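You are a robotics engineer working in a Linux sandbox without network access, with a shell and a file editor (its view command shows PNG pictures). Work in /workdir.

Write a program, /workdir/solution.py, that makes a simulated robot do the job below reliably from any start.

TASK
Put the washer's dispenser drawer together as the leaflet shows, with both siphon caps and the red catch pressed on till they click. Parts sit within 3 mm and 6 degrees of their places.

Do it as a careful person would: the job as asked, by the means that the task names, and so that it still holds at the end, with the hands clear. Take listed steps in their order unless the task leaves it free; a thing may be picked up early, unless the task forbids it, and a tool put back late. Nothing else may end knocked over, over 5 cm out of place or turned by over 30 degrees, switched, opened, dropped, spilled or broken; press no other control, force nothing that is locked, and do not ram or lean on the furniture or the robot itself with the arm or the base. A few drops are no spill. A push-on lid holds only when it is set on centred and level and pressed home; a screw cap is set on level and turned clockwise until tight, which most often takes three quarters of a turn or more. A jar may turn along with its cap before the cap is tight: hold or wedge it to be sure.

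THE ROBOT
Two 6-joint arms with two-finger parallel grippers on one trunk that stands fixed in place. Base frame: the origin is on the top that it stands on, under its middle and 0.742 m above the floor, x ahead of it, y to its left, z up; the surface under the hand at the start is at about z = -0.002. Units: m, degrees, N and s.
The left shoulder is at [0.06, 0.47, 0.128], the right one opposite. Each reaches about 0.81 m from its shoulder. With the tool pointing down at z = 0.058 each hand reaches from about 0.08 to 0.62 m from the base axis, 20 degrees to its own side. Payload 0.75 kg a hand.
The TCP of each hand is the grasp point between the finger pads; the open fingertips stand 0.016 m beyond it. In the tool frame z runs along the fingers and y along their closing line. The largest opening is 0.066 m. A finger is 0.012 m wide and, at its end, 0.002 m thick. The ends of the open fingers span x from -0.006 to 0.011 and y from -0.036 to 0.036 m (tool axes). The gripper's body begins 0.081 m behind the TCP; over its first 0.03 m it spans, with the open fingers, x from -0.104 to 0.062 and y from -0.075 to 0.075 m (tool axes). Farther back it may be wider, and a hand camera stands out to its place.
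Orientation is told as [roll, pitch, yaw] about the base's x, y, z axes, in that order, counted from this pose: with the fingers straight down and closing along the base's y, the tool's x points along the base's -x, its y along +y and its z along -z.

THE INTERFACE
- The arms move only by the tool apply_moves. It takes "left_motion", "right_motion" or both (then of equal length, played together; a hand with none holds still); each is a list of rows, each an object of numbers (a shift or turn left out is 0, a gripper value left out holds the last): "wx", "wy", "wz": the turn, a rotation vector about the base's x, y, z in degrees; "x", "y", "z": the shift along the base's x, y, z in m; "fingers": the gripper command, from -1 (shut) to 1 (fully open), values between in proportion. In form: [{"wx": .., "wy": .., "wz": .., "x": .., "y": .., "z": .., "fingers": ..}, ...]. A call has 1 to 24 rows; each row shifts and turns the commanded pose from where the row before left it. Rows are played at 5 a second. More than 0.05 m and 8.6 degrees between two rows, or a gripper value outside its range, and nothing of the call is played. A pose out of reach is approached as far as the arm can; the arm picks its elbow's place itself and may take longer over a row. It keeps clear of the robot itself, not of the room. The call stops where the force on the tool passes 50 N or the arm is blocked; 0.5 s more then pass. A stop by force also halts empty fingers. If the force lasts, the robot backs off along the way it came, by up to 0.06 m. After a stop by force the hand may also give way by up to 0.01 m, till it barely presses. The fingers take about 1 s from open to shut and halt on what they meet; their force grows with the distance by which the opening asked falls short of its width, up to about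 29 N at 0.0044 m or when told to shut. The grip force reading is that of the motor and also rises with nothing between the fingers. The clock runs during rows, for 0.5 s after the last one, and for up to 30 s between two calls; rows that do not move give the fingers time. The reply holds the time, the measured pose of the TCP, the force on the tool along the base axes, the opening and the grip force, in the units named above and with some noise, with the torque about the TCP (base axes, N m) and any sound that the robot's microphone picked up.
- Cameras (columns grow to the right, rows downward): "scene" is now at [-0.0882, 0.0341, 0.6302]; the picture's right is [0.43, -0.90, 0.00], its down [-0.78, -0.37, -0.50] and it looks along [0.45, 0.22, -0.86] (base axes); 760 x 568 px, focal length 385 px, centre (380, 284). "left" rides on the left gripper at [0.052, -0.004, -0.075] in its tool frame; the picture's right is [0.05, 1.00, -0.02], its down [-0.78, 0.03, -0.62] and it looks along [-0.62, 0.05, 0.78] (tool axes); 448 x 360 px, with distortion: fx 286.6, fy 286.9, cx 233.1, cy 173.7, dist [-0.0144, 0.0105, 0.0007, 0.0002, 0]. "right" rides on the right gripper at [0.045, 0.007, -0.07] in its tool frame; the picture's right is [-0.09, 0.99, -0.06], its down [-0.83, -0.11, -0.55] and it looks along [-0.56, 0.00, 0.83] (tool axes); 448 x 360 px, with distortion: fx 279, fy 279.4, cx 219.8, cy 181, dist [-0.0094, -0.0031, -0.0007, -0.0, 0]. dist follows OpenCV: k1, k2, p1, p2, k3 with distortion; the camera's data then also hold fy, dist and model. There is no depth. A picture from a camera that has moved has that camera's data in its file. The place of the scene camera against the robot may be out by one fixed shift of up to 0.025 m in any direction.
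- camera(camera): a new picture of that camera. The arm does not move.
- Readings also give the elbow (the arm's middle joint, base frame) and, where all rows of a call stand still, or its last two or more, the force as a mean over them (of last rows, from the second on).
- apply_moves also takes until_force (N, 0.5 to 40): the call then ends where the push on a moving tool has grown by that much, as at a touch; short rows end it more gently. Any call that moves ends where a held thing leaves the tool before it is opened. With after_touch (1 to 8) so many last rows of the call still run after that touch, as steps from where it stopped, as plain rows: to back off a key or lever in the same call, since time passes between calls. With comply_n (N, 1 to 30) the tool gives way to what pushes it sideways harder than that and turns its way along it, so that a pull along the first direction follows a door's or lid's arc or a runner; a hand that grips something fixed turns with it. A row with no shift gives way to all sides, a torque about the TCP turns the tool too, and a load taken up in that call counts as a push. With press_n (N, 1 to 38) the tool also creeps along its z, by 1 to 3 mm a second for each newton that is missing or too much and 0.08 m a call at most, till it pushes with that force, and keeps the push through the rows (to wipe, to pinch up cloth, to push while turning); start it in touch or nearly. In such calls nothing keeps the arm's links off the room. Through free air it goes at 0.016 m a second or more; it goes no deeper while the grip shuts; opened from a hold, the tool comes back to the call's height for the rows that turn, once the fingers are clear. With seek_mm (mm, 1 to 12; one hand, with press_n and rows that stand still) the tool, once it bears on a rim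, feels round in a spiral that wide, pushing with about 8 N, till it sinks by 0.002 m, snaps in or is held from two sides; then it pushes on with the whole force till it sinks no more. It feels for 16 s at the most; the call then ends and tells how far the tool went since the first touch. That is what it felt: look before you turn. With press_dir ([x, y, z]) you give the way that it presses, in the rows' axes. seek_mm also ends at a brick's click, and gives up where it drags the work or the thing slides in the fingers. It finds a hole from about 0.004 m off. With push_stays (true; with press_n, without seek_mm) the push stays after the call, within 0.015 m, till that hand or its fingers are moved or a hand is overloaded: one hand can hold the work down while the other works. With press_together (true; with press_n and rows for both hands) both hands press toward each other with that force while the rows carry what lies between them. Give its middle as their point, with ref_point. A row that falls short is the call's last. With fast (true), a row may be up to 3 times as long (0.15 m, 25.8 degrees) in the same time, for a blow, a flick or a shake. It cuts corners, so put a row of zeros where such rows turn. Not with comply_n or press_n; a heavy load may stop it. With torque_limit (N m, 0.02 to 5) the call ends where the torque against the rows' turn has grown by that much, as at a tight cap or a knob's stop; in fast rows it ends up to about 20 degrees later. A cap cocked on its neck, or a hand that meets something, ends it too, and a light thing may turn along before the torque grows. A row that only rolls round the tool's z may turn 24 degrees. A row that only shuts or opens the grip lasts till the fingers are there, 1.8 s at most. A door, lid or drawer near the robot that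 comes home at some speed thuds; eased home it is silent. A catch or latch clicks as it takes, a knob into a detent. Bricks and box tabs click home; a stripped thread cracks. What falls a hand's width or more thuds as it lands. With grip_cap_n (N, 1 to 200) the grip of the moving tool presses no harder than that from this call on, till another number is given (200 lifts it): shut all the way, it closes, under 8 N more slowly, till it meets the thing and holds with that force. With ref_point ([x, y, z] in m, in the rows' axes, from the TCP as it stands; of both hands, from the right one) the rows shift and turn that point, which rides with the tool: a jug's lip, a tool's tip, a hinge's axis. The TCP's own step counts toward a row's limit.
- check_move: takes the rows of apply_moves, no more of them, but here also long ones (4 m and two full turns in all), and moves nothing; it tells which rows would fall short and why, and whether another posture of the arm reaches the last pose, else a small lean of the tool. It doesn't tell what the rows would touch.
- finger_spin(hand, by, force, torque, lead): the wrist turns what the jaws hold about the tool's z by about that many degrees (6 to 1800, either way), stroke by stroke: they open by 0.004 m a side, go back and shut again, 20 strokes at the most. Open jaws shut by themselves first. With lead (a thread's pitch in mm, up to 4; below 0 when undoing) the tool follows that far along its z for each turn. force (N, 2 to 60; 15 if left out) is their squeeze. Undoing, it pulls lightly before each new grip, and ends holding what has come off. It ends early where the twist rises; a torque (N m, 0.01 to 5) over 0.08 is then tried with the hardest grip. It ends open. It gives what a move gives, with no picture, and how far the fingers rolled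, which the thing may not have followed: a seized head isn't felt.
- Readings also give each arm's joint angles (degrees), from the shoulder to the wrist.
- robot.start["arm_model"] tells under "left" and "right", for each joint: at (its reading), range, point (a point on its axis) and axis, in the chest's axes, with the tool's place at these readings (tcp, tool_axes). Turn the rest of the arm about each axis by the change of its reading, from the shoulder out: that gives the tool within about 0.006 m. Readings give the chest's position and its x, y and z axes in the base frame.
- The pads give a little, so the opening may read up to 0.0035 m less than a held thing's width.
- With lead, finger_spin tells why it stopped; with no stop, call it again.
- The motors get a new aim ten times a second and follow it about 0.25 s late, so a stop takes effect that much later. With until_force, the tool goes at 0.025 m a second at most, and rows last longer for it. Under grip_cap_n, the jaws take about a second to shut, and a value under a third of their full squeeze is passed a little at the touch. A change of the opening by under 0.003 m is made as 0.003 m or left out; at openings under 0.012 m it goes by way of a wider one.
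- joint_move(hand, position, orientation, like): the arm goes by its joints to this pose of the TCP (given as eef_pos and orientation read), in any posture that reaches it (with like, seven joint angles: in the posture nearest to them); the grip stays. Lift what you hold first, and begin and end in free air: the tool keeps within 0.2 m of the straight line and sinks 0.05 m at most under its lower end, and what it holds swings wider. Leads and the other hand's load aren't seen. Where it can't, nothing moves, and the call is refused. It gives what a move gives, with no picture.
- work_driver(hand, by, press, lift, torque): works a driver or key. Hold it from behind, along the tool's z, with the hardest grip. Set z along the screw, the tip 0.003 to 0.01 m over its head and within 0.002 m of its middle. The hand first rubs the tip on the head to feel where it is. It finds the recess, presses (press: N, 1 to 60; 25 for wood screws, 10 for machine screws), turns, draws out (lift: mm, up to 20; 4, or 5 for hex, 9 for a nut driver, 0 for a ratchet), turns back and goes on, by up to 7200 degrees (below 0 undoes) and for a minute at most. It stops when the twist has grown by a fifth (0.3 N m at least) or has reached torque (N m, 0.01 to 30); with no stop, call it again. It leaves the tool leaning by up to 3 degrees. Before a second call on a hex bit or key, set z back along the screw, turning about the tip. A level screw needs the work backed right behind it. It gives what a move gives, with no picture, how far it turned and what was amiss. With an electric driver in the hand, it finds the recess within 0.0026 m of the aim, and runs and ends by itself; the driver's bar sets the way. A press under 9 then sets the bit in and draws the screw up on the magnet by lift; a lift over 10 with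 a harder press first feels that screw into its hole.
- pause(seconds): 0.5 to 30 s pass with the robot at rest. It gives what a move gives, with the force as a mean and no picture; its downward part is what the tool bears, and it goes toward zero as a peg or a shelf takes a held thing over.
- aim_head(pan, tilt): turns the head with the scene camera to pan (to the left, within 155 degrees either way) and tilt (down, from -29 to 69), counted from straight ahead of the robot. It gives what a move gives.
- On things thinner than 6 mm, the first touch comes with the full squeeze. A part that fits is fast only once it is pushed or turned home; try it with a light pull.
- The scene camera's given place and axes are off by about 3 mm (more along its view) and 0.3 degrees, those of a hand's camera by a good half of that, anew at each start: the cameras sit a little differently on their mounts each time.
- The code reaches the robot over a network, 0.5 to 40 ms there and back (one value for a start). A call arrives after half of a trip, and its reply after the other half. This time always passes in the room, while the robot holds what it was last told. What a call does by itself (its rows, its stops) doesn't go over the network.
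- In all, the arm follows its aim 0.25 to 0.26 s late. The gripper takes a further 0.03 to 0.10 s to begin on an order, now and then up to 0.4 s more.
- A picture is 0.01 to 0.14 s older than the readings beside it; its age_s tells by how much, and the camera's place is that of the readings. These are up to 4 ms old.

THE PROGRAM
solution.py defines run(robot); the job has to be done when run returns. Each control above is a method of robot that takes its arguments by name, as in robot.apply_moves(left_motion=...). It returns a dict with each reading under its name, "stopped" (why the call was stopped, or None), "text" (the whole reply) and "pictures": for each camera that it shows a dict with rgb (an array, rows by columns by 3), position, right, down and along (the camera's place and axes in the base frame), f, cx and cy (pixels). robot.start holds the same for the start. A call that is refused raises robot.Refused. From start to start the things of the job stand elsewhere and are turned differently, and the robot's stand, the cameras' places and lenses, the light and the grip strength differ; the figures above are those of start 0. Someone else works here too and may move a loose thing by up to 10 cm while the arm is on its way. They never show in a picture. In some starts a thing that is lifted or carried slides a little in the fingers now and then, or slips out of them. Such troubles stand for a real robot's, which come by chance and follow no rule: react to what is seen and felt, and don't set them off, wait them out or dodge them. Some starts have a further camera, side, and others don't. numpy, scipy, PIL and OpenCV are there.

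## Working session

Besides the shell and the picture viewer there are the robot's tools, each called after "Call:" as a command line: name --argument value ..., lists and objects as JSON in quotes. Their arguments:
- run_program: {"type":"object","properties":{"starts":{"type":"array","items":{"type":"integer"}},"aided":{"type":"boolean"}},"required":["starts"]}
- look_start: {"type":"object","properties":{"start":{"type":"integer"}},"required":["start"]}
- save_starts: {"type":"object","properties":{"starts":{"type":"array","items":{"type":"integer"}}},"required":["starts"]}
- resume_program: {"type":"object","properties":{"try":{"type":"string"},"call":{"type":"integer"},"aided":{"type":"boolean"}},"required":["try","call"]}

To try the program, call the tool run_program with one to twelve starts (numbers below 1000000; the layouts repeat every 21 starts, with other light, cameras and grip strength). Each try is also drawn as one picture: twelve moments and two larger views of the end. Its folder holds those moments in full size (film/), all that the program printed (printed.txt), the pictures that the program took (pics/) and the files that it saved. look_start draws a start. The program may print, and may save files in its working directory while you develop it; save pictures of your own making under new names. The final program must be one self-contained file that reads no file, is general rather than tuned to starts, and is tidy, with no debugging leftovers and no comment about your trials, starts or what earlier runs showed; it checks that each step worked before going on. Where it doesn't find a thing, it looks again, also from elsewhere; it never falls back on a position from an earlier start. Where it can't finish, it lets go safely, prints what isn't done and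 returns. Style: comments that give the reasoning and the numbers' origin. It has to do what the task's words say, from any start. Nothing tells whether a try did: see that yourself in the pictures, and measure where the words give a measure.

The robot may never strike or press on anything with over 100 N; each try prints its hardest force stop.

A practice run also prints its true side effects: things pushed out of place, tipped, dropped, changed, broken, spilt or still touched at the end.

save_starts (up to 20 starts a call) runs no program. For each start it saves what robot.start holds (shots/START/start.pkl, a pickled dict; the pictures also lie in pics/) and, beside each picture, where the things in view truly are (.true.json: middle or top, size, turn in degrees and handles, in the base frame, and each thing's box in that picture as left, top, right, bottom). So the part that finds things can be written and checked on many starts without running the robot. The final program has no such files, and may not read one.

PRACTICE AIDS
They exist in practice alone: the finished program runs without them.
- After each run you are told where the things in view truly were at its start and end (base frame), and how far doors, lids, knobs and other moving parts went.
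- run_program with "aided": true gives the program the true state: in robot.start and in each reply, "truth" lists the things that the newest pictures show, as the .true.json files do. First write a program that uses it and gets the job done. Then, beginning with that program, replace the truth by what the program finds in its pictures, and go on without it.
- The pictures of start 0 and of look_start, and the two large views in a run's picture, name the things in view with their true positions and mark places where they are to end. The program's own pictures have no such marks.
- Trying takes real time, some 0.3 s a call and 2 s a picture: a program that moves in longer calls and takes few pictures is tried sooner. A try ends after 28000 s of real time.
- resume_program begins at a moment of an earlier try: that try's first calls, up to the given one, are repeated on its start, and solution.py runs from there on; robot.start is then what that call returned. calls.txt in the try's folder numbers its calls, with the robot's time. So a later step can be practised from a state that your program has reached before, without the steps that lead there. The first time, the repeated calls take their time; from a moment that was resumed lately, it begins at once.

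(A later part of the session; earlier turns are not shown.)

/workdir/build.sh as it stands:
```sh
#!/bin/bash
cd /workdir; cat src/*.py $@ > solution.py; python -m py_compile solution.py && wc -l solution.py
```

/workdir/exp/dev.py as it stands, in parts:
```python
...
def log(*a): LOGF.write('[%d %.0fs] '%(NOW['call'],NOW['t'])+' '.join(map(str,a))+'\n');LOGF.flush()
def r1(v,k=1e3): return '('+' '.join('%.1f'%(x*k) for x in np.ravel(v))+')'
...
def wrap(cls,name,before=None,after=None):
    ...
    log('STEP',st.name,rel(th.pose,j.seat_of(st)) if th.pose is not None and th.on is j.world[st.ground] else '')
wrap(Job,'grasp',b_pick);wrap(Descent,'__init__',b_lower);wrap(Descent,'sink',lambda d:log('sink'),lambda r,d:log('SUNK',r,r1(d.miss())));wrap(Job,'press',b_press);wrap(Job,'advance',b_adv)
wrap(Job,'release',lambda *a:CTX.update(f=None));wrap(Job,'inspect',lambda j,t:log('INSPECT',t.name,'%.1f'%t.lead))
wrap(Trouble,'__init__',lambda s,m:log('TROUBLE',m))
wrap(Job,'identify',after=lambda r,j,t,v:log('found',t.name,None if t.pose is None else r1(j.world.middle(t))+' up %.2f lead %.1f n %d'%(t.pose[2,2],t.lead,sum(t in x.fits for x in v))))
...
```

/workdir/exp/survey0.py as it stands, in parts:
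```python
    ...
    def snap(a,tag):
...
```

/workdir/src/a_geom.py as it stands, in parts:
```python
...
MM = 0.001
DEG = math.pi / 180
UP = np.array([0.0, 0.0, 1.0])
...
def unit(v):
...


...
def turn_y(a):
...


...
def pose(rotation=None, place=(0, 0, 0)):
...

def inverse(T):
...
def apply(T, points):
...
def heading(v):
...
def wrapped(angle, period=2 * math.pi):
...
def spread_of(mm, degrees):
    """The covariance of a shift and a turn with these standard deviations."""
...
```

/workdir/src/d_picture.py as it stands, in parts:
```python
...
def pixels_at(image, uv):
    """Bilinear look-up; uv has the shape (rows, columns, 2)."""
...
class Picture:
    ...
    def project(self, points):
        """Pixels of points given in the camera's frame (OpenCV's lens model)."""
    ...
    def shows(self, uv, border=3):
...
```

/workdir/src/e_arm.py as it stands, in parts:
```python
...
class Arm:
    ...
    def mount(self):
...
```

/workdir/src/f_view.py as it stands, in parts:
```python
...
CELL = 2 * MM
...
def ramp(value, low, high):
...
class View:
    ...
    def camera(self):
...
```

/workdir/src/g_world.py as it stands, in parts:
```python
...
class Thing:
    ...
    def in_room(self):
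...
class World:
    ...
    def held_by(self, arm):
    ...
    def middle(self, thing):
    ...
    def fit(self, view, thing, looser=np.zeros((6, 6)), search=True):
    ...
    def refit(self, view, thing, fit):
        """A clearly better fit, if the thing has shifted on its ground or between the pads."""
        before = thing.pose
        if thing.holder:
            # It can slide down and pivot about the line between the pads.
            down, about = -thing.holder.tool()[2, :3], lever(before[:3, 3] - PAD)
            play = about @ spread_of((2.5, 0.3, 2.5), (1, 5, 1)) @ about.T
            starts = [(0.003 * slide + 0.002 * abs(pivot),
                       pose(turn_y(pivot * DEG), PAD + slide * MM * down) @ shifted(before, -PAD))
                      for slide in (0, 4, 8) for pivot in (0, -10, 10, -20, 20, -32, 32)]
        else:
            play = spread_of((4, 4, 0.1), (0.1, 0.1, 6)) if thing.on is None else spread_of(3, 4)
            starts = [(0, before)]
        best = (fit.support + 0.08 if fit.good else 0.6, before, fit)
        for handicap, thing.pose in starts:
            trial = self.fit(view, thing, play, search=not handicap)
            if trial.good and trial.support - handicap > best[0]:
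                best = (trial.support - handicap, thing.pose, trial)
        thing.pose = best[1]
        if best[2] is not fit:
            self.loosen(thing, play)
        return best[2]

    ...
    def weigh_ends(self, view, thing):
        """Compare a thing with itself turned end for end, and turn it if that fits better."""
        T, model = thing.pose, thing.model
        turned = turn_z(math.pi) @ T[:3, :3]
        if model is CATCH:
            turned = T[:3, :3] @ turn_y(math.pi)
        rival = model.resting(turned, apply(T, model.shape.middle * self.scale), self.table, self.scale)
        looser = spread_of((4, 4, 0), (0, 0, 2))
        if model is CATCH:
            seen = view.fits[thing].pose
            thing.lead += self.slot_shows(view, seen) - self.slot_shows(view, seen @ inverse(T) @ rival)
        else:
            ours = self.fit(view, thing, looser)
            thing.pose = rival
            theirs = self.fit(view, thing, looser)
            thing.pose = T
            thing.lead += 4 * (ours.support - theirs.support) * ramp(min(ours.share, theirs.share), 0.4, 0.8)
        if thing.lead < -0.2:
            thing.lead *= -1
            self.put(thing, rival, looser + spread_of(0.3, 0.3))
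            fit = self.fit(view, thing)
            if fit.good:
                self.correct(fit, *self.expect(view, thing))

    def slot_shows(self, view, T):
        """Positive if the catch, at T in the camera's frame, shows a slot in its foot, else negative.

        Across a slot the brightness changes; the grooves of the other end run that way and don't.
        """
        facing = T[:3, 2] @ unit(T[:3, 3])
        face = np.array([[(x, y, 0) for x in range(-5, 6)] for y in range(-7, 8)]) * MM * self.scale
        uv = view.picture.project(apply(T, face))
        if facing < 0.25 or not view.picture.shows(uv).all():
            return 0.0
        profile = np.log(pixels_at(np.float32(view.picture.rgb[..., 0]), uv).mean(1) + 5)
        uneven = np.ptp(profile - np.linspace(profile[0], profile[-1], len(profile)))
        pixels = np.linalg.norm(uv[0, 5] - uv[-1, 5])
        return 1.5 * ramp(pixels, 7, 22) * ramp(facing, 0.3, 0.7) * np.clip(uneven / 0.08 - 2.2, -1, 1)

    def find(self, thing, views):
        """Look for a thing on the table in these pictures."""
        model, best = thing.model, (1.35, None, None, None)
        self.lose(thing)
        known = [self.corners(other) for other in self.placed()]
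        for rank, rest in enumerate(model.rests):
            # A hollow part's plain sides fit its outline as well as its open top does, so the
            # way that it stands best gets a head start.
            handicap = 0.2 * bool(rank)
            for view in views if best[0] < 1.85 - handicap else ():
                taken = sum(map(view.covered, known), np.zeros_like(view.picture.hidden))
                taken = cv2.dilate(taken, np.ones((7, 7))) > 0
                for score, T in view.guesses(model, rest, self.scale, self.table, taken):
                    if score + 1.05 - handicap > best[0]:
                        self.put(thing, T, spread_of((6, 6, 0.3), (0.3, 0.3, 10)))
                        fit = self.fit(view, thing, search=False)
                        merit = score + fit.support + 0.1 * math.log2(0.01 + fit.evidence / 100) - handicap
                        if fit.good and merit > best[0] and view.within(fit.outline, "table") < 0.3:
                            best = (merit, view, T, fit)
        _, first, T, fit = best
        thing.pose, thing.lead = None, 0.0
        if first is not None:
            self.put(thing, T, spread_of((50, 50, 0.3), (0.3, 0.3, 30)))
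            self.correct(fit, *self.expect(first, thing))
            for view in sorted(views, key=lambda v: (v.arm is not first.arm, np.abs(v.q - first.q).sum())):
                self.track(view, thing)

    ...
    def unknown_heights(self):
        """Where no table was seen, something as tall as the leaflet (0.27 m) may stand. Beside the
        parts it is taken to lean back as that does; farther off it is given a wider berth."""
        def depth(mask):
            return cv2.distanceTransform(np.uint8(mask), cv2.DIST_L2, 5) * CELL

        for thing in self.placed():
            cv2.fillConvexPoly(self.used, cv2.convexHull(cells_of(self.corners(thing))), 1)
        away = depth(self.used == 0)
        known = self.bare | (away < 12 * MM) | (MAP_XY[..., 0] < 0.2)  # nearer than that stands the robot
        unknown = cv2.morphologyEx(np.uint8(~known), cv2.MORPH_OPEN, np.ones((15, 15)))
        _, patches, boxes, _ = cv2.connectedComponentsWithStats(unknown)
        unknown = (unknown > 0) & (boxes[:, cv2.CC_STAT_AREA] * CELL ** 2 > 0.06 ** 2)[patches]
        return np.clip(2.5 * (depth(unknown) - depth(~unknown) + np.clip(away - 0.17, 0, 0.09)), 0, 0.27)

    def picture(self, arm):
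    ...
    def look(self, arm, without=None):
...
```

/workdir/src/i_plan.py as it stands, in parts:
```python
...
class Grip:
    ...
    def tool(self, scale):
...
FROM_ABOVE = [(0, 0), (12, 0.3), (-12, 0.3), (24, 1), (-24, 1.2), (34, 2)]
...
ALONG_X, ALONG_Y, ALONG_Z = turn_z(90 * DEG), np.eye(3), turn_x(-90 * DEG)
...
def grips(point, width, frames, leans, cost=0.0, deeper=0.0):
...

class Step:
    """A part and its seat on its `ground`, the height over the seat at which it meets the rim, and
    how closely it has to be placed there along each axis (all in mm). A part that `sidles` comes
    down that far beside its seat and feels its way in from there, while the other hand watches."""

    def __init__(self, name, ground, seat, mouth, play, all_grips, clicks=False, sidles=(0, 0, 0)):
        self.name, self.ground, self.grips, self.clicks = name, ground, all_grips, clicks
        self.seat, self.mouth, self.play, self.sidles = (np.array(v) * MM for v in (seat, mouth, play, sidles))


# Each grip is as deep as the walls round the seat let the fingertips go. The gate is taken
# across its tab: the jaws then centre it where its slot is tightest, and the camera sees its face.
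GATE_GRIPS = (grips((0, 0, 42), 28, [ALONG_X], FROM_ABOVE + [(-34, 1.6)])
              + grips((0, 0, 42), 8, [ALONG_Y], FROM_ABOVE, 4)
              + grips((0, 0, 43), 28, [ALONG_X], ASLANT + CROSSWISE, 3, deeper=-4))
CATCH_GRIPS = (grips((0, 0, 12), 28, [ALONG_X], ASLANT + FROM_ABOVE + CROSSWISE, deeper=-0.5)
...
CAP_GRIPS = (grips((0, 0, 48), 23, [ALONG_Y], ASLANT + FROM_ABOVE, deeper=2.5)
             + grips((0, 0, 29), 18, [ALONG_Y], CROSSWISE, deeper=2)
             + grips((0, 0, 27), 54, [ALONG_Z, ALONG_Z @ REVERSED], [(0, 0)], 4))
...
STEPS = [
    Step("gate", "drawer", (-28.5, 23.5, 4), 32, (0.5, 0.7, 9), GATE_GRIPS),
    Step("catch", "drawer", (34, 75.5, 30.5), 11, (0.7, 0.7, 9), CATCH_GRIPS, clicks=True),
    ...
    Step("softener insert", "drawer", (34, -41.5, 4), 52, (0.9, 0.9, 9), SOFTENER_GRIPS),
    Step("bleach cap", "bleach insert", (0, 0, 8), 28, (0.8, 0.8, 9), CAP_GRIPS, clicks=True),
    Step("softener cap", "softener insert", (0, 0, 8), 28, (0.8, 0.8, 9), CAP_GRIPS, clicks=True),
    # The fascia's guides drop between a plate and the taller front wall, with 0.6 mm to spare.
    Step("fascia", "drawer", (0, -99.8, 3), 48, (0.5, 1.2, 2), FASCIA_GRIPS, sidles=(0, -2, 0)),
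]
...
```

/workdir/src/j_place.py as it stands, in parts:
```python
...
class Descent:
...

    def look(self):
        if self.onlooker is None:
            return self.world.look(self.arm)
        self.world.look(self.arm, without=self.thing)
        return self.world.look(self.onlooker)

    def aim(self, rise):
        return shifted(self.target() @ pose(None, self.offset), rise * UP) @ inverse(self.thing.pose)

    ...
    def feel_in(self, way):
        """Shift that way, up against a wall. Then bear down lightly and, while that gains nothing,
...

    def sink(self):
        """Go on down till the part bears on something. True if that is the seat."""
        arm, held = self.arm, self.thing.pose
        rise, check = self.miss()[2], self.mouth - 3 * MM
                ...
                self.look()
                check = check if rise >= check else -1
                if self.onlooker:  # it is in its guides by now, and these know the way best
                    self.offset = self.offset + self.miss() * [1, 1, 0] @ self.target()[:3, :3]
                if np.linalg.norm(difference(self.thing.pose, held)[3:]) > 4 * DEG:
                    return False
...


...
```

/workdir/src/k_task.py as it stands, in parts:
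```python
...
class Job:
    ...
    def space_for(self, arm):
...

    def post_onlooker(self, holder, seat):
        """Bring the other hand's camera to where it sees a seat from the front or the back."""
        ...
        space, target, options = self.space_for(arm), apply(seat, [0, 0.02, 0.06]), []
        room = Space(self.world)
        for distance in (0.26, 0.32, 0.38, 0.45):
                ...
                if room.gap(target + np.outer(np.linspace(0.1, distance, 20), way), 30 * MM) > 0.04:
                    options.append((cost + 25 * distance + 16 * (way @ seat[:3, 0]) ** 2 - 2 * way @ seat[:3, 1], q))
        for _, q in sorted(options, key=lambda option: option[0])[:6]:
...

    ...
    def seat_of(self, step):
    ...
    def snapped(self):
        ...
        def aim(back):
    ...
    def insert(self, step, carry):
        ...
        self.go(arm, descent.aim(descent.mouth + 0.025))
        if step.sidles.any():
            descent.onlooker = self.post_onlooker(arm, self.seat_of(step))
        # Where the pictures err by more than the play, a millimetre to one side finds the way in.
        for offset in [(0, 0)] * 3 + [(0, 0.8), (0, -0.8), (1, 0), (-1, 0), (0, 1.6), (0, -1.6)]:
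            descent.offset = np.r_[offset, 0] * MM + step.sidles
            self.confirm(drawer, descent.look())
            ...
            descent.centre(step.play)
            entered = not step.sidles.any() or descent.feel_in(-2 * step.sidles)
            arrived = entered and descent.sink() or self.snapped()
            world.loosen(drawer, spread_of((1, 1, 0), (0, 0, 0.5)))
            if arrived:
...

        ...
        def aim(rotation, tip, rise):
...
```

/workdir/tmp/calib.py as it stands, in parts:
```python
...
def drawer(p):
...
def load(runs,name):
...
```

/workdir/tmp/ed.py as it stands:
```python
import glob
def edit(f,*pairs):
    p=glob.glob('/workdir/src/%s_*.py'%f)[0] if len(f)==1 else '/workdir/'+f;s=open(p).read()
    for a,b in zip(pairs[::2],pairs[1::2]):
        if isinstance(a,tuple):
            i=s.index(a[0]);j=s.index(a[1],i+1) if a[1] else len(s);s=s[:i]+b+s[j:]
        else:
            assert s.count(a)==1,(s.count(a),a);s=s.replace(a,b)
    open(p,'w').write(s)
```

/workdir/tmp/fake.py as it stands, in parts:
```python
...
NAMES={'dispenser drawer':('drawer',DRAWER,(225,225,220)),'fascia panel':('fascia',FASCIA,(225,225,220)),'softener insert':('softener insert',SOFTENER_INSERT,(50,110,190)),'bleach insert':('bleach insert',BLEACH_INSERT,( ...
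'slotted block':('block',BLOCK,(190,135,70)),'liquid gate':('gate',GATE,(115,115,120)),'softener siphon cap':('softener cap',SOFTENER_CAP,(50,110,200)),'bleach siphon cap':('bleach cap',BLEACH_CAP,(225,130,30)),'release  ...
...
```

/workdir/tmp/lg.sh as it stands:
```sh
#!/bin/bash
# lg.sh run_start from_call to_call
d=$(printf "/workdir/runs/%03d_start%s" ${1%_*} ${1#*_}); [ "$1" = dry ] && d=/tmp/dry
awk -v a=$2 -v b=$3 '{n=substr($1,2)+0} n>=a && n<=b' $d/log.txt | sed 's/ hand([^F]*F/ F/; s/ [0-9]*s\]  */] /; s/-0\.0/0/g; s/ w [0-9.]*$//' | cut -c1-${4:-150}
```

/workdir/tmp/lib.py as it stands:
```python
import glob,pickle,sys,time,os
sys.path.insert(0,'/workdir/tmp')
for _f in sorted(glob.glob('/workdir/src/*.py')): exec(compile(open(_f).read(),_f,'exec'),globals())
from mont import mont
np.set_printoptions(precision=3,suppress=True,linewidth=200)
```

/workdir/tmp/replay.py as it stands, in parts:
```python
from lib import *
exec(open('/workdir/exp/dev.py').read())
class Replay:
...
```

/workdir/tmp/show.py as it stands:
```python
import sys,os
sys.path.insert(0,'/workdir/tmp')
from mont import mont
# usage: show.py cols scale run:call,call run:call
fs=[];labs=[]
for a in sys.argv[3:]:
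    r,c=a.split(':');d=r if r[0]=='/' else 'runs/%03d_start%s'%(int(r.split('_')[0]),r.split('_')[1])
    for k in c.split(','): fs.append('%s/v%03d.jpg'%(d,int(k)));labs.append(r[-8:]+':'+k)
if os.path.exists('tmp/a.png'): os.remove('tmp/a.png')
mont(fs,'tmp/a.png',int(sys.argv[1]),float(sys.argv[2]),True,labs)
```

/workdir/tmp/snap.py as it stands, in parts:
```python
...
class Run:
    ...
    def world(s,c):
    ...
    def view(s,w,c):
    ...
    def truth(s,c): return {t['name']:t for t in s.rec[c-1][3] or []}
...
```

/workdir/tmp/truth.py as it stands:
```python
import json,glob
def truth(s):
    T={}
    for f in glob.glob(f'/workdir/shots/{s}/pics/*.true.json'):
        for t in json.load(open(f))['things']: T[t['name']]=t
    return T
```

View /workdir/tmp/a.png

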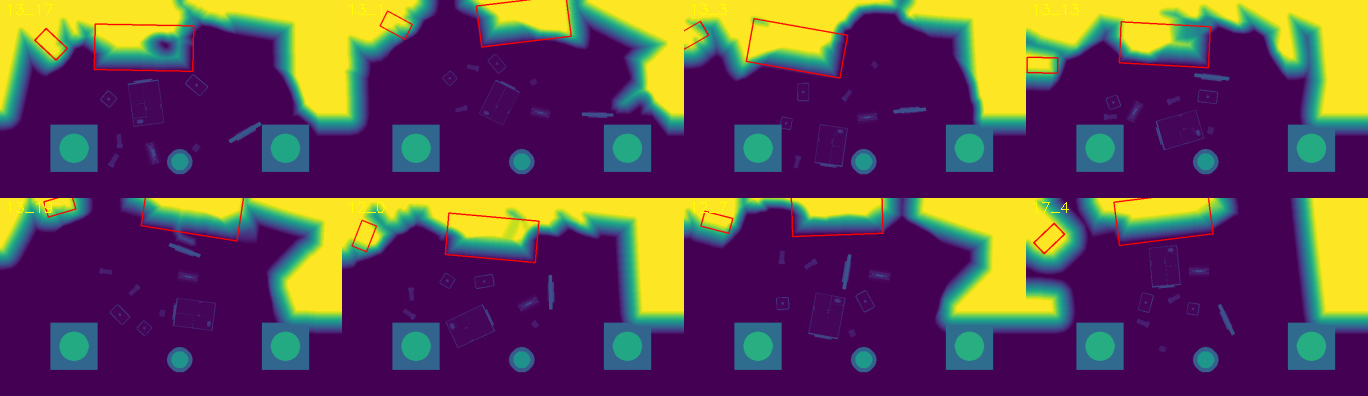

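```bash
cd /workdir/tmp && export OMP_NUM_THREADS=1 OPENBLAS_NUM_THREADS=1 && cat > ends.py <<'EOF'
from snap import *
from multiprocessing import Pool
def one(d):
    r='%d_%s'%(int(d.split('/')[-1][:3]),d.split('start')[1]);out=[]
    try: R=Run(r)
    except Exception: return out
    C=sorted(k for k in R.snap if k!='chk');c1=next((c for c in C if R.snap[c]['things'][8][0] is not None),None)
    for c in C if c1 else ():
        w=R.world(max(c,c1));th=w['catch'];t=R.truth(c).get('release catch')
        if th.pose is None or th.holder or th.on or not t or abs(th.pose[2,2])>.5: continue
        v=R.view(w,c);f=w.fit(v,th,spread_of((2,2,0),(0,0,3)))
        if not f.good: continue
        for flip in (0,1):
            T=f.pose@(pose(turn_y(math.pi),[0,0,.022*w.scale]) if flip else np.eye(4));facing=T[:3,2]@unit(T[:3,3])
            if facing<.25: continue
            g=np.arange(-14,14.1,.5);h=np.arange(-10,10.1,.5);up=np.sign((v.camera()@T)[2,1])
            uv=v.picture.project(apply(T,np.array([[(x*up,-y*up,0) for x in g] for y in h])*MM*w.scale))
            if not v.picture.shows(uv[6:-6,18:-18]).all(): continue
            a=wrapped(heading((v.camera()@T)[:3,2])/DEG-t['yaw'],360)
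            out.append((r,c,a,facing,np.linalg.norm(uv[6,28]-uv[-7,28]),pixels_at(v.picture.rgb,uv),t.get('tilt')))
    return out
if __name__=='__main__':
    D=sorted(d for d in glob.glob('/workdir/runs/*') if int(d.split('/')[-1][:3])>=9)
    res=sum(Pool(2).map(one,D,1),[]);pickle.dump(res,open('ends.pkl','wb'));print(len(res),np.histogram([x[2] for x in res],12,(-180,180))[0])
EOF
time python ends.py
```

```text
211 [ 0  0 59 64  0  0  0  0 43 45  0  0]
real	0m12.416s
user	0m23.136s
sys	0m0.704s
```

```bash
cd /workdir/tmp && export OMP_NUM_THREADS=1 && python - <<'EOF'
from ed import edit
edit('g',"        unknown = (unknown > 0) & (boxes[:, cv2.CC_STAT_AREA] * CELL ** 2 > 0.06 ** 2)[patches]\n","        large = boxes[:, cv2.CC_STAT_AREA] * CELL ** 2 > 0.06 ** 2\n        unknown = ndimage.binary_fill_holes((unknown > 0) & large[patches])\n")
from snap import *
res=pickle.load(open('ends.pkl','rb'));rows=[]
for sgn in (1,-1):
    A=sorted([x for x in res if x[2]*sgn>0 and x[4]>9],key=lambda x:-x[4]);print(len(A),[round(x[4]) for x in A[::8]]);A=A[:72]
    ims=[cv2.resize(np.uint8(np.clip(x[5][:,:,::-1]*(230/np.percentile(x[5][...,0],97)),0,255)),None,fx=1.4,fy=1.4) for x in A];ims+=[ims[0]*0]*(-len(ims)%18)
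    rows+=[np.hstack(ims[i:i+18]) for i in range(0,len(ims),18)];rows.append(np.full_like(rows[0][:8],255))
cv2.imwrite('a.png',np.vstack(rows))
EOF
```

```text
54 [40, 34, 32, 24, 13, 11, 10]
54 [41, 21, 15, 13, 11, 11, 9]
```

View /workdir/tmp/a.png

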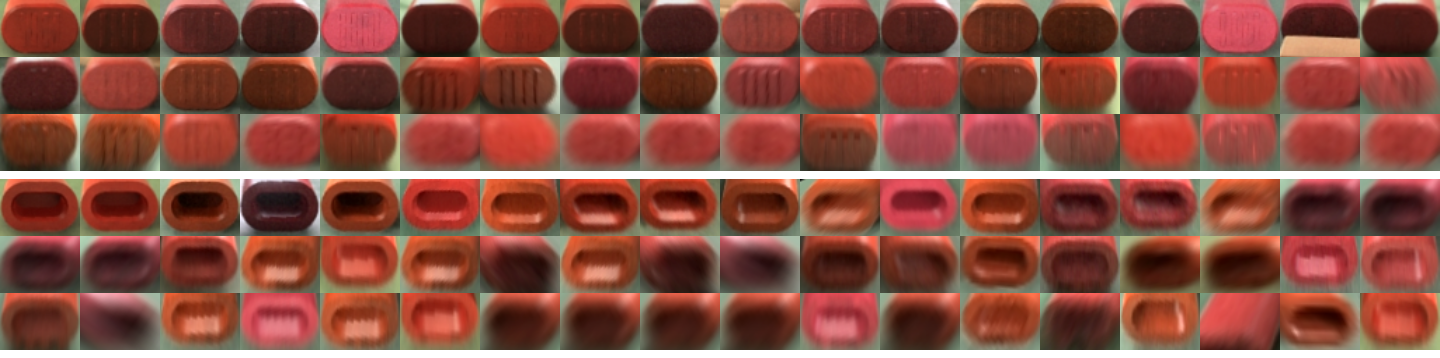

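```bash
cd /workdir/tmp && export OMP_NUM_THREADS=1 && python - <<'EOF'
from snap import *
res=pickle.load(open('ends.pkl','rb'))
def prof(x,n=7,m=5): return np.log(x[5][20-2*n:21+2*n:2,28-2*m:29+2*m,0].mean(1)+5)
def old(x): p=prof(x);return np.ptp(p-np.linspace(p[0],p[-1],len(p)))
def short(x): p=prof(x,6);return np.ptp(p-np.linspace(p[0],p[-1],len(p)))
def valley(x,n=7): p=prof(x,n);return (np.minimum(np.maximum.accumulate(p),np.maximum.accumulate(p[::-1])[::-1])-p).max()
def v8(x): return valley(x,8)
def down(x): p=prof(x,7);return (np.maximum.accumulate(p[::-1])[::-1]-p)[1:9].max()
for lo,hi in ((7,10),(10,14),(14,60)):
  for f in (old,short,valley,v8,down):
    G,S=[np.array([f(x) for x in res if x[2]*s>0 and lo<x[4]<=hi]) for s in (1,-1)]
    print(lo,f.__name__.ljust(7),len(G),np.percentile(G,[50,90,95,100]),len(S),np.percentile(S,[0,5,10,50]))
print([(x[0],x[1],round(x[3],2),round(x[4]),round(valley(x),2)) for x in res if x[4]>10 and (valley(x)>.1)==(x[2]>0)])
EOF
```

```text
7 old     24 [0.108 0.265 0.291 0.297] 30 [0.156 0.296 0.384 0.622]
7 short   24 [0.072 0.203 0.231 0.256] 30 [0.122 0.221 0.334 0.493]
7 valley  24 [0.    0.007 0.022 0.033] 30 [0.    0.062 0.077 0.212]
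7 v8      24 [0.    0.029 0.045 0.084] 30 [0.    0.062 0.077 0.251]
7 down    24 [0.    0.    0.    0.033] 30 [0.    0.062 0.077 0.311]
10 old     15 [0.112 0.165 0.192 0.21 ] 28 [0.387 0.416 0.479 0.594]
10 short   15 [0.064 0.091 0.104 0.115] 28 [0.319 0.344 0.376 0.497]
10 valley  15 [0.    0.005 0.006 0.008] 28 [0.039 0.08  0.09  0.264]
10 v8      15 [0.    0.005 0.006 0.008] 28 [0.086 0.097 0.113 0.288]
10 down    15 [0.    0.005 0.006 0.008] 28 [0.086 0.097 0.113 0.428]
14 old     31 [0.117 0.2   0.265 1.265] 20 [0.665 0.677 0.722 0.875]
14 short   31 [0.086 0.129 0.153 1.23 ] 20 [0.465 0.499 0.534 0.777]
14 valley  31 [0.009 0.041 0.053 0.398] 20 [0.368 0.447 0.455 0.631]
14 v8      31 [0.016 0.053 0.068 0.824] 20 [0.455 0.462 0.479 0.634]
14 down    31 [0.011 0.041 0.066 1.346] 20 [0.546 0.572 0.583 0.687]
[('10_0', 123, np.float64(0.37), 10, np.float64(0.09)), ('10_0', 203, np.float64(0.38), 10, np.float64(0.09)), ('13_17', 142, np.float64(0.31), 13, np.float64(0.08)), ('13_17', 163, np.float64(0.26), 10, np.float64(0.04)), ('13_3', 129, np.float64(0.92), 32, np.float64(0.4))]
```

```bash
cd /workdir/tmp && export OMP_NUM_THREADS=1 OPENBLAS_NUM_THREADS=1 && cat > e1.py <<'EOF'
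from ed import edit
edit('g','''            seen = view.fits[thing].pose
            thing.lead += self.slot_shows(view, seen) - self.slot_shows(view, seen @ inverse(T) @ rival)
''','''            fit = view.fits[thing]
            ours, theirs = (self.slot_shows(view, fit.pose @ inverse(T) @ U) for U in (T, rival))
            thing.lead += (ours - theirs) * ramp(fit.share, 0.75, 0.9)
''',
'''        Across a slot the brightness changes; the grooves of the other end run that way and don't.
''','''        Across a slot the brightness dips; the grooves of the other end run that way and make no dip.
''',
('        uneven = np.ptp(','\n    def find(self'),
'''        banks = np.minimum(np.maximum.accumulate(profile), np.maximum.accumulate(profile[::-1])[::-1])
        pixels = np.linalg.norm(uv[0, 5] - uv[-1, 5])
        dip = (banks - profile).max() / (0.005 * pixels)  # blur makes it shallower from afar
        return 1.5 * ramp(pixels, 6, 20) * ramp(facing, 0.3, 0.7) * min(dip - 1, 1)
''')
EOF
python e1.py; cd ..; tmp/lg.sh 13_2 599 652 130 | grep -vE "^\[[0-9]+\] \(" | sed -E 's/(block|sI|bI|sC|bC|catch|gate) [0-9./]+ ?//g'; python tmp/show.py 3 0.5 13_2:610,614,616,618 13_17:493,495 2>&1 | tail -1
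```

```text
[599] TROUBLE the fascia doesn't go in
[599] STEP fascia 
[599] LOWER fascia to (420.0 470.4 -5.8) mouth 0.0
[604] look l fascia 0.89/496/9 
[605] sink
[608] SUNK True (0.2 0.1 1.6)
[612] look l fascia 0.88/608/6 
[612] STEP fascia 
[612] PICK fascia left lean 0 at (419.5 470.0 29.1) lead 3.2 s 0.999 table -5.7 expect
[616] look l  MISSED ['fascia']
[616] TROUBLE the fascia isn't where it was
[616] STEP fascia 
[616] INSPECT fascia 3.2
[619] look l fascia 0.77/367/15 
[619] PICK fascia left lean 0 at (419.9 470.2 29.2) lead 3.2 s 0.998 table -5.7 expect
[622] look l  MISSED ['fascia']
[622] TROUBLE the fascia isn't where it was
[622] STEP fascia 
[622] INSPECT fascia 3.2
[625] look l fascia 0.81/384/10 
[625] PICK fascia left lean 0 at (420.0 470.3 29.3) lead 3.2 s 0.998 table -5.7 expect
[628] look l  MISSED ['fascia']
[628] TROUBLE the fascia isn't where it was
[628] STEP fascia 
[628] INSPECT fascia 3.2
[631] look l fascia 0.84/397/6 
[631] PICK fascia left lean 0 at (420.1 470.3 29.5) lead 3.2 s 0.998 table -5.7 expect
[634] look l  MISSED ['fascia']
[634] TROUBLE the fascia isn't where it was
[634] STEP fascia 
[634] INSPECT fascia 3.2
[637] look l fascia 0.85/400/5 
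[637] PICK fascia left lean 0 at (420.2 470.4 29.8) lead 3.2 s 0.998 table -5.7 expect
[640] look l fascia 0.88/494/23 
[642] look l fascia 0.90/550/18 
[648] in hand (-1.6 0.0 -0.5)(0.0 -0.3 0.0) F (-0.2 -0.6 -6.2)
[649] look l fascia 0.88/455/10 
[649] LOWER fascia to (174.5 214.2 -3.1) mouth 52.9
[652] TEXT stopped in row 6 (left hand): the held thing left the tool; the commanded pose is now the measured one ['heard: thud', 
[652] TROUBLE stopped in row 6 (left hand): the held thing left the tool; the commanded pose is now the measured one
[652] STEP fascia 
[652] lose fascia
TypeError: 'NoneType' object is not subscriptable
```

```bash
cd /workdir && for d in runs/0*; do [ -f $d/log.txt ] || continue; awk -v d=$d '/PICK/{p=$4" "$5} /left the tool|thud/{print d, $1, p}' $d/log.txt | uniq; done; echo; cat runs/0*/log.txt | grep "LOWER" | awk '{print $4,$5}' | sed 's/ to//' | sort | uniq -c; ls -d runs/0* | wc -l
```

```text
runs/010_start0 [56 gate left
runs/010_start0 [476 softener insert
runs/010_start0 [712 fascia right
runs/010_start7 [98 gate left
runs/013_start13 [223 bleach insert
runs/013_start2 [652 fascia left
runs/015_start2 [100 fascia left
runs/017_start9 [51 fascia left

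     12 bleach cap
      9 bleach insert
     23 catch
     54 fascia
     14 gate
      8 softener cap
     10 softener insert
63
```

```bash
cd /workdir/tmp && export OMP_NUM_THREADS=1 && cat > drops.py <<'EOF'
from snap import *
from fake import NAMES
LONG={v[0]:k for k,v in NAMES.items()}
for d in sorted(glob.glob('/workdir/runs/*')):
    n=int(d.split('/')[-1][:3])
    if n<int(sys.argv[1]) or not os.path.exists(d+'/log.txt'): continue
    L=open(d+'/log.txt').read()
    if 'left the tool' not in L and 'thud' not in L: continue
    R=Run('%d_%s'%(n,d.split('start')[1]));seen=0
    for l in L.split('\n'):
        if not l.startswith('['): continue
        c=int(l[1:].split()[0]);m=re.search(r'PICK (.*) (left|right) lean',l)
        if m: name,hand=m[1],m[2]
        if 'in hand' in l: c0=c
        if 'TEXT' in l and ('left the tool' in l or 'thud' in l):
            a,b=R.rec[c0-1][2],R.rec[c-1][2];t=next((R.truth(k)[LONG[name]] for k in range(c+1,len(R.rec)) if R.rec[k-1][0]=='camera' and LONG[name] in R.truth(k)),{})
            print(R.name,c,name,'dt %.0f'%(b['t']-a['t']),'from',np.round(a[hand+'_eef_pos'],2),'at',np.round(b[hand+'_eef_pos'],2),'left' if 'left the tool' in l else '','thud' if 'thud' in l else '','->',t.get('centre'),t.get('tilt'))
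EOF
python drops.py 9
```

```text
10_0 56 gate dt 13 from [ 0.25 -0.04  0.09] at [0.06 0.17 0.23]  thud -> [-0.145, 0.02, 0.002] 86
10_0 476 softener insert dt 34 from [0.35 0.17 0.09] at [0.2  0.28 0.23]  thud -> [0.348, 0.29, 0.021] 180
10_0 712 fascia dt 90 from [ 0.31 -0.13  0.11] at [ 0.34 -0.04  0.24]  thud -> [0.356, -0.112, 0.011] 90
10_7 98 gate dt 40 from [ 0.38 -0.05  0.08] at [0.22 0.23 0.24]  thud -> [0.259, 0.31, -0.006] 86
13_13 223 bleach insert dt 84 from [0.28 0.47 0.25] at [0.26 0.42 0.08] left  -> [0.26, 0.412, 0.016] 0
13_2 652 fascia dt 9 from [0.43 0.47 0.1 ] at [0.27 0.25 0.25] left thud -> [0.332, 0.219, 0.006] 90
15_2 100 fascia dt 56 from [ 0.2  -0.03  0.09] at [0.16 0.24 0.11] left  -> [0.166, 0.237, 0.031] 1
17_9 51 fascia dt 9 from [ 0.26 -0.06  0.1 ] at [0.15 0.08 0.16] left  -> [0.228, -0.165, 0.005] 90
```

```bash
cd /workdir/tmp && export OMP_NUM_THREADS=1 OPENBLAS_NUM_THREADS=1 && cat > e1.py <<'EOF'
from ed import edit
edit('g','play = spread_of((4, 4, 0.1), (0.1, 0.1, 6)) if thing.on','play = spread_of((4, 4, 0.7), (0.7, 0.7, 6)) if thing.on')
edit('i',
('class Step:','# Each grip is as deep'),
'''class Step:
    """A part and its seat on its `ground`, the height over the seat at which it meets the rim, and
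    how closely it has to be placed there along each axis (all in mm). A part that the hand's own
    camera sees badly is `watched` by the other hand's. One that `sidles` comes down that far
    beside its seat and feels its way in from there."""

    def __init__(self, name, ground, seat, mouth, play, all_grips, clicks=False, watched=False, sidles=(0, 0, 0)):
        self.name, self.ground, self.grips, self.clicks, self.watched = name, ground, all_grips, clicks, watched
        self.seat, self.mouth, self.play, self.sidles = (np.array(v) * MM for v in (seat, mouth, play, sidles))


''',
'GATE_GRIPS = (grips((0, 0, 42), 28, [ALONG_X], FROM_ABOVE + [(-34, 1.6)])','GATE_GRIPS = (grips((0, 0, 42), 28, [ALONG_X], [(-12, 0), (-24, 0.2), (0, 1), (-34, 1.6), (12, 3), (24, 4), (34, 5)])',
'FROM_ABOVE, 4)\n              + grips((0, 0, 43)','FROM_ABOVE, 5)\n              + grips((0, 0, 43)',
'GATE_GRIPS),','GATE_GRIPS, watched=True),',
'"bleach insert", (0, 0, 8), 28, (0.8, 0.8, 9), CAP_GRIPS, clicks=True','"bleach insert", (0, 0, 8), 28, (0.8, 0.8, 9), CAP_GRIPS, clicks=True, watched=True',
'"softener insert", (0, 0, 8), 28, (0.8, 0.8, 9), CAP_GRIPS, clicks=True','"softener insert", (0, 0, 8), 28, (0.8, 0.8, 9), CAP_GRIPS, clicks=True, watched=True',
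'FASCIA_GRIPS, sidles','FASCIA_GRIPS, watched=True, sidles')
edit('j',('    def look(self):','    def aim(self'),
'''    def look(self):
        if self.onlooker is None:
            return self.world.look(self.arm)
        # Seen from the hand that holds it, the fascia is white on white and only misleads.
        self.world.look(self.arm, without=self.world["fascia"])
        return self.world.look(self.onlooker)

''',
'''                if self.onlooker:  # it is in its guides by now, and these know the way best
''','''                if guided:
''',
'''    def sink(self):
        """Go on down till the part bears on something. True if that is the seat."""
''','''    def sink(self, guided=False):
        """Go on down till the part bears on something. True if that is the seat. A part that is
        `guided` by its seat already isn't steered any more."""
''')
edit('k',
('    def post_onlooker(','        room = Space'),
'''    def post_onlooker(self, holder):
        """Bring the other hand's camera to where it sees a held part along the line between the
        pads, about which it may have swivelled; if it can, from across the drawer."""
        arm = next(other for other in self.world.arms if other is not holder)
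        space, options = self.space_for(arm), []
        target = self.world.middle(self.world.held_by(holder)) - 0.03 * UP
        abreast, across = np.cross(holder.tool()[:3, 1], UP), unit(self.world.middle(self.world["drawer"]) - target)
''',
'16 * (way @ seat[:3, 0]) ** 2 - 2 * way @ seat[:3, 1]','16 * (way @ abreast) ** 2 - 2 * way @ across',
'''        if step.sidles.any():
            descent.onlooker = self.post_onlooker(arm, self.seat_of(step))''','''        if step.watched:
            descent.onlooker = self.post_onlooker(arm)''',
'''            entered = not step.sidles.any() or descent.feel_in(-2 * step.sidles)
            arrived = entered and descent.sink() or self.snapped()
''','''            if step.sidles.any():
                arrived = descent.feel_in(-2 * step.sidles) and descent.sink(guided=True)
            else:
                arrived = descent.sink() or self.snapped()
''')
edit('exp/dev.py',"lambda d:log('sink'),lambda r,d:log(","lambda d,**k:log('sink'),lambda r,d,**k:log(",
"wrap(Trouble,","wrap(Job,'post_onlooker',after=lambda r,j,h:log('ONLOOKER',r and r1(apply(inverse(j.world.held_by(h).in_room())@r.tool(),r.mount()[:3,3]))))\nwrap(Trouble,")
EOF
python e1.py; cd ..; ./build.sh exp/dev.py; cat tmp/dry.py; time python tmp/dry.py exp/dev.py "[0]"; grep -E "ONLOOKER|TROUBLE|LOWER" /tmp/dry/log.txt | head -20
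```

```text
2201 solution.py
from fake import *
if sys.argv[1]!='-': exec(open(sys.argv[1]).read())
os.makedirs('/tmp/dry',exist_ok=True);os.chdir('/tmp/dry');os.system('rm -f /tmp/dry/*')
for s in eval(sys.argv[2]):
    t=time.time();r=Fake(s);run(r);print(s,r.calls,r.pics,r.rows,r.events,'%.0f s'%(time.time()-t),report(r),flush=True)
Trying again: the grip on the bleach cap missed
Trying again: the grip on the bleach cap missed
Trying again: the fascia doesn't go in
Trying again: the fascia doesn't go in
Trying again: the fascia doesn't go in
Trying again: the fascia doesn't go in
Trying again: the fascia doesn't go in
Not fitted (10 tries weren't enough): fascia
snaps 3 thuds 0
0 1444 307 5798 [] 154 s gate [-0.3 -0.2 -0.3] catch [-0.3 -0.3 -0.7] bleach insert [ 0.1 -0.2 -0.4] softener insert [-0.1  0.1 -0.3] bleach cap [ 0.5 -0.1 -5.4] softener cap [-0.5  0.1 -5.4] fascia [195.2  44.   -3.1] ['bleach cap', 'catch', 'softener cap']
[52 66s] LOWER gate to (111.4 232.2 4.6) mouth 32.2
[57 80s] ONLOOKER (417.9 109.1 122.2)
[104 135s] LOWER catch to (108.9 36.0 9.8) mouth 0.0
[131 174s] LOWER catch to (146.3 306.1 31.4) mouth 11.1
[167 214s] LOWER bleach insert to (165.4 265.0 4.6) mouth 32.3
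[210 262s] LOWER softener insert to (196.1 199.3 4.5) mouth 52.4
[261 331s] TROUBLE the grip on the bleach cap missed
[279 361s] TROUBLE the grip on the bleach cap missed
[295 385s] LOWER bleach cap to (334.4 230.5 9.7) mouth 0.0
[321 420s] LOWER bleach cap to (165.6 264.8 12.3) mouth 28.2
[326 435s] ONLOOKER (60.6 225.0 112.8)
[379 489s] LOWER softener cap to (196.1 199.1 12.5) mouth 28.2
[384 504s] ONLOOKER (55.0 201.9 151.3)
[429 552s] LOWER fascia to (129.8 2.3 0.7) mouth 0.0
[456 589s] LOWER fascia to (190.0 131.4 3.7) mouth 48.4
[461 601s] ONLOOKER (17.6 -208.6 159.2)
[701 829s] TROUBLE the fascia doesn't go in
[702 834s] LOWER fascia to (348.0 254.3 0.6) mouth 0.0
[727 861s] LOWER fascia to (190.0 131.5 3.7) mouth 48.4
[731 872s] ONLOOKER (16.7 -209.1 158.7)
real	2m34.362s
user	2m33.661s
sys	0m0.921s
```

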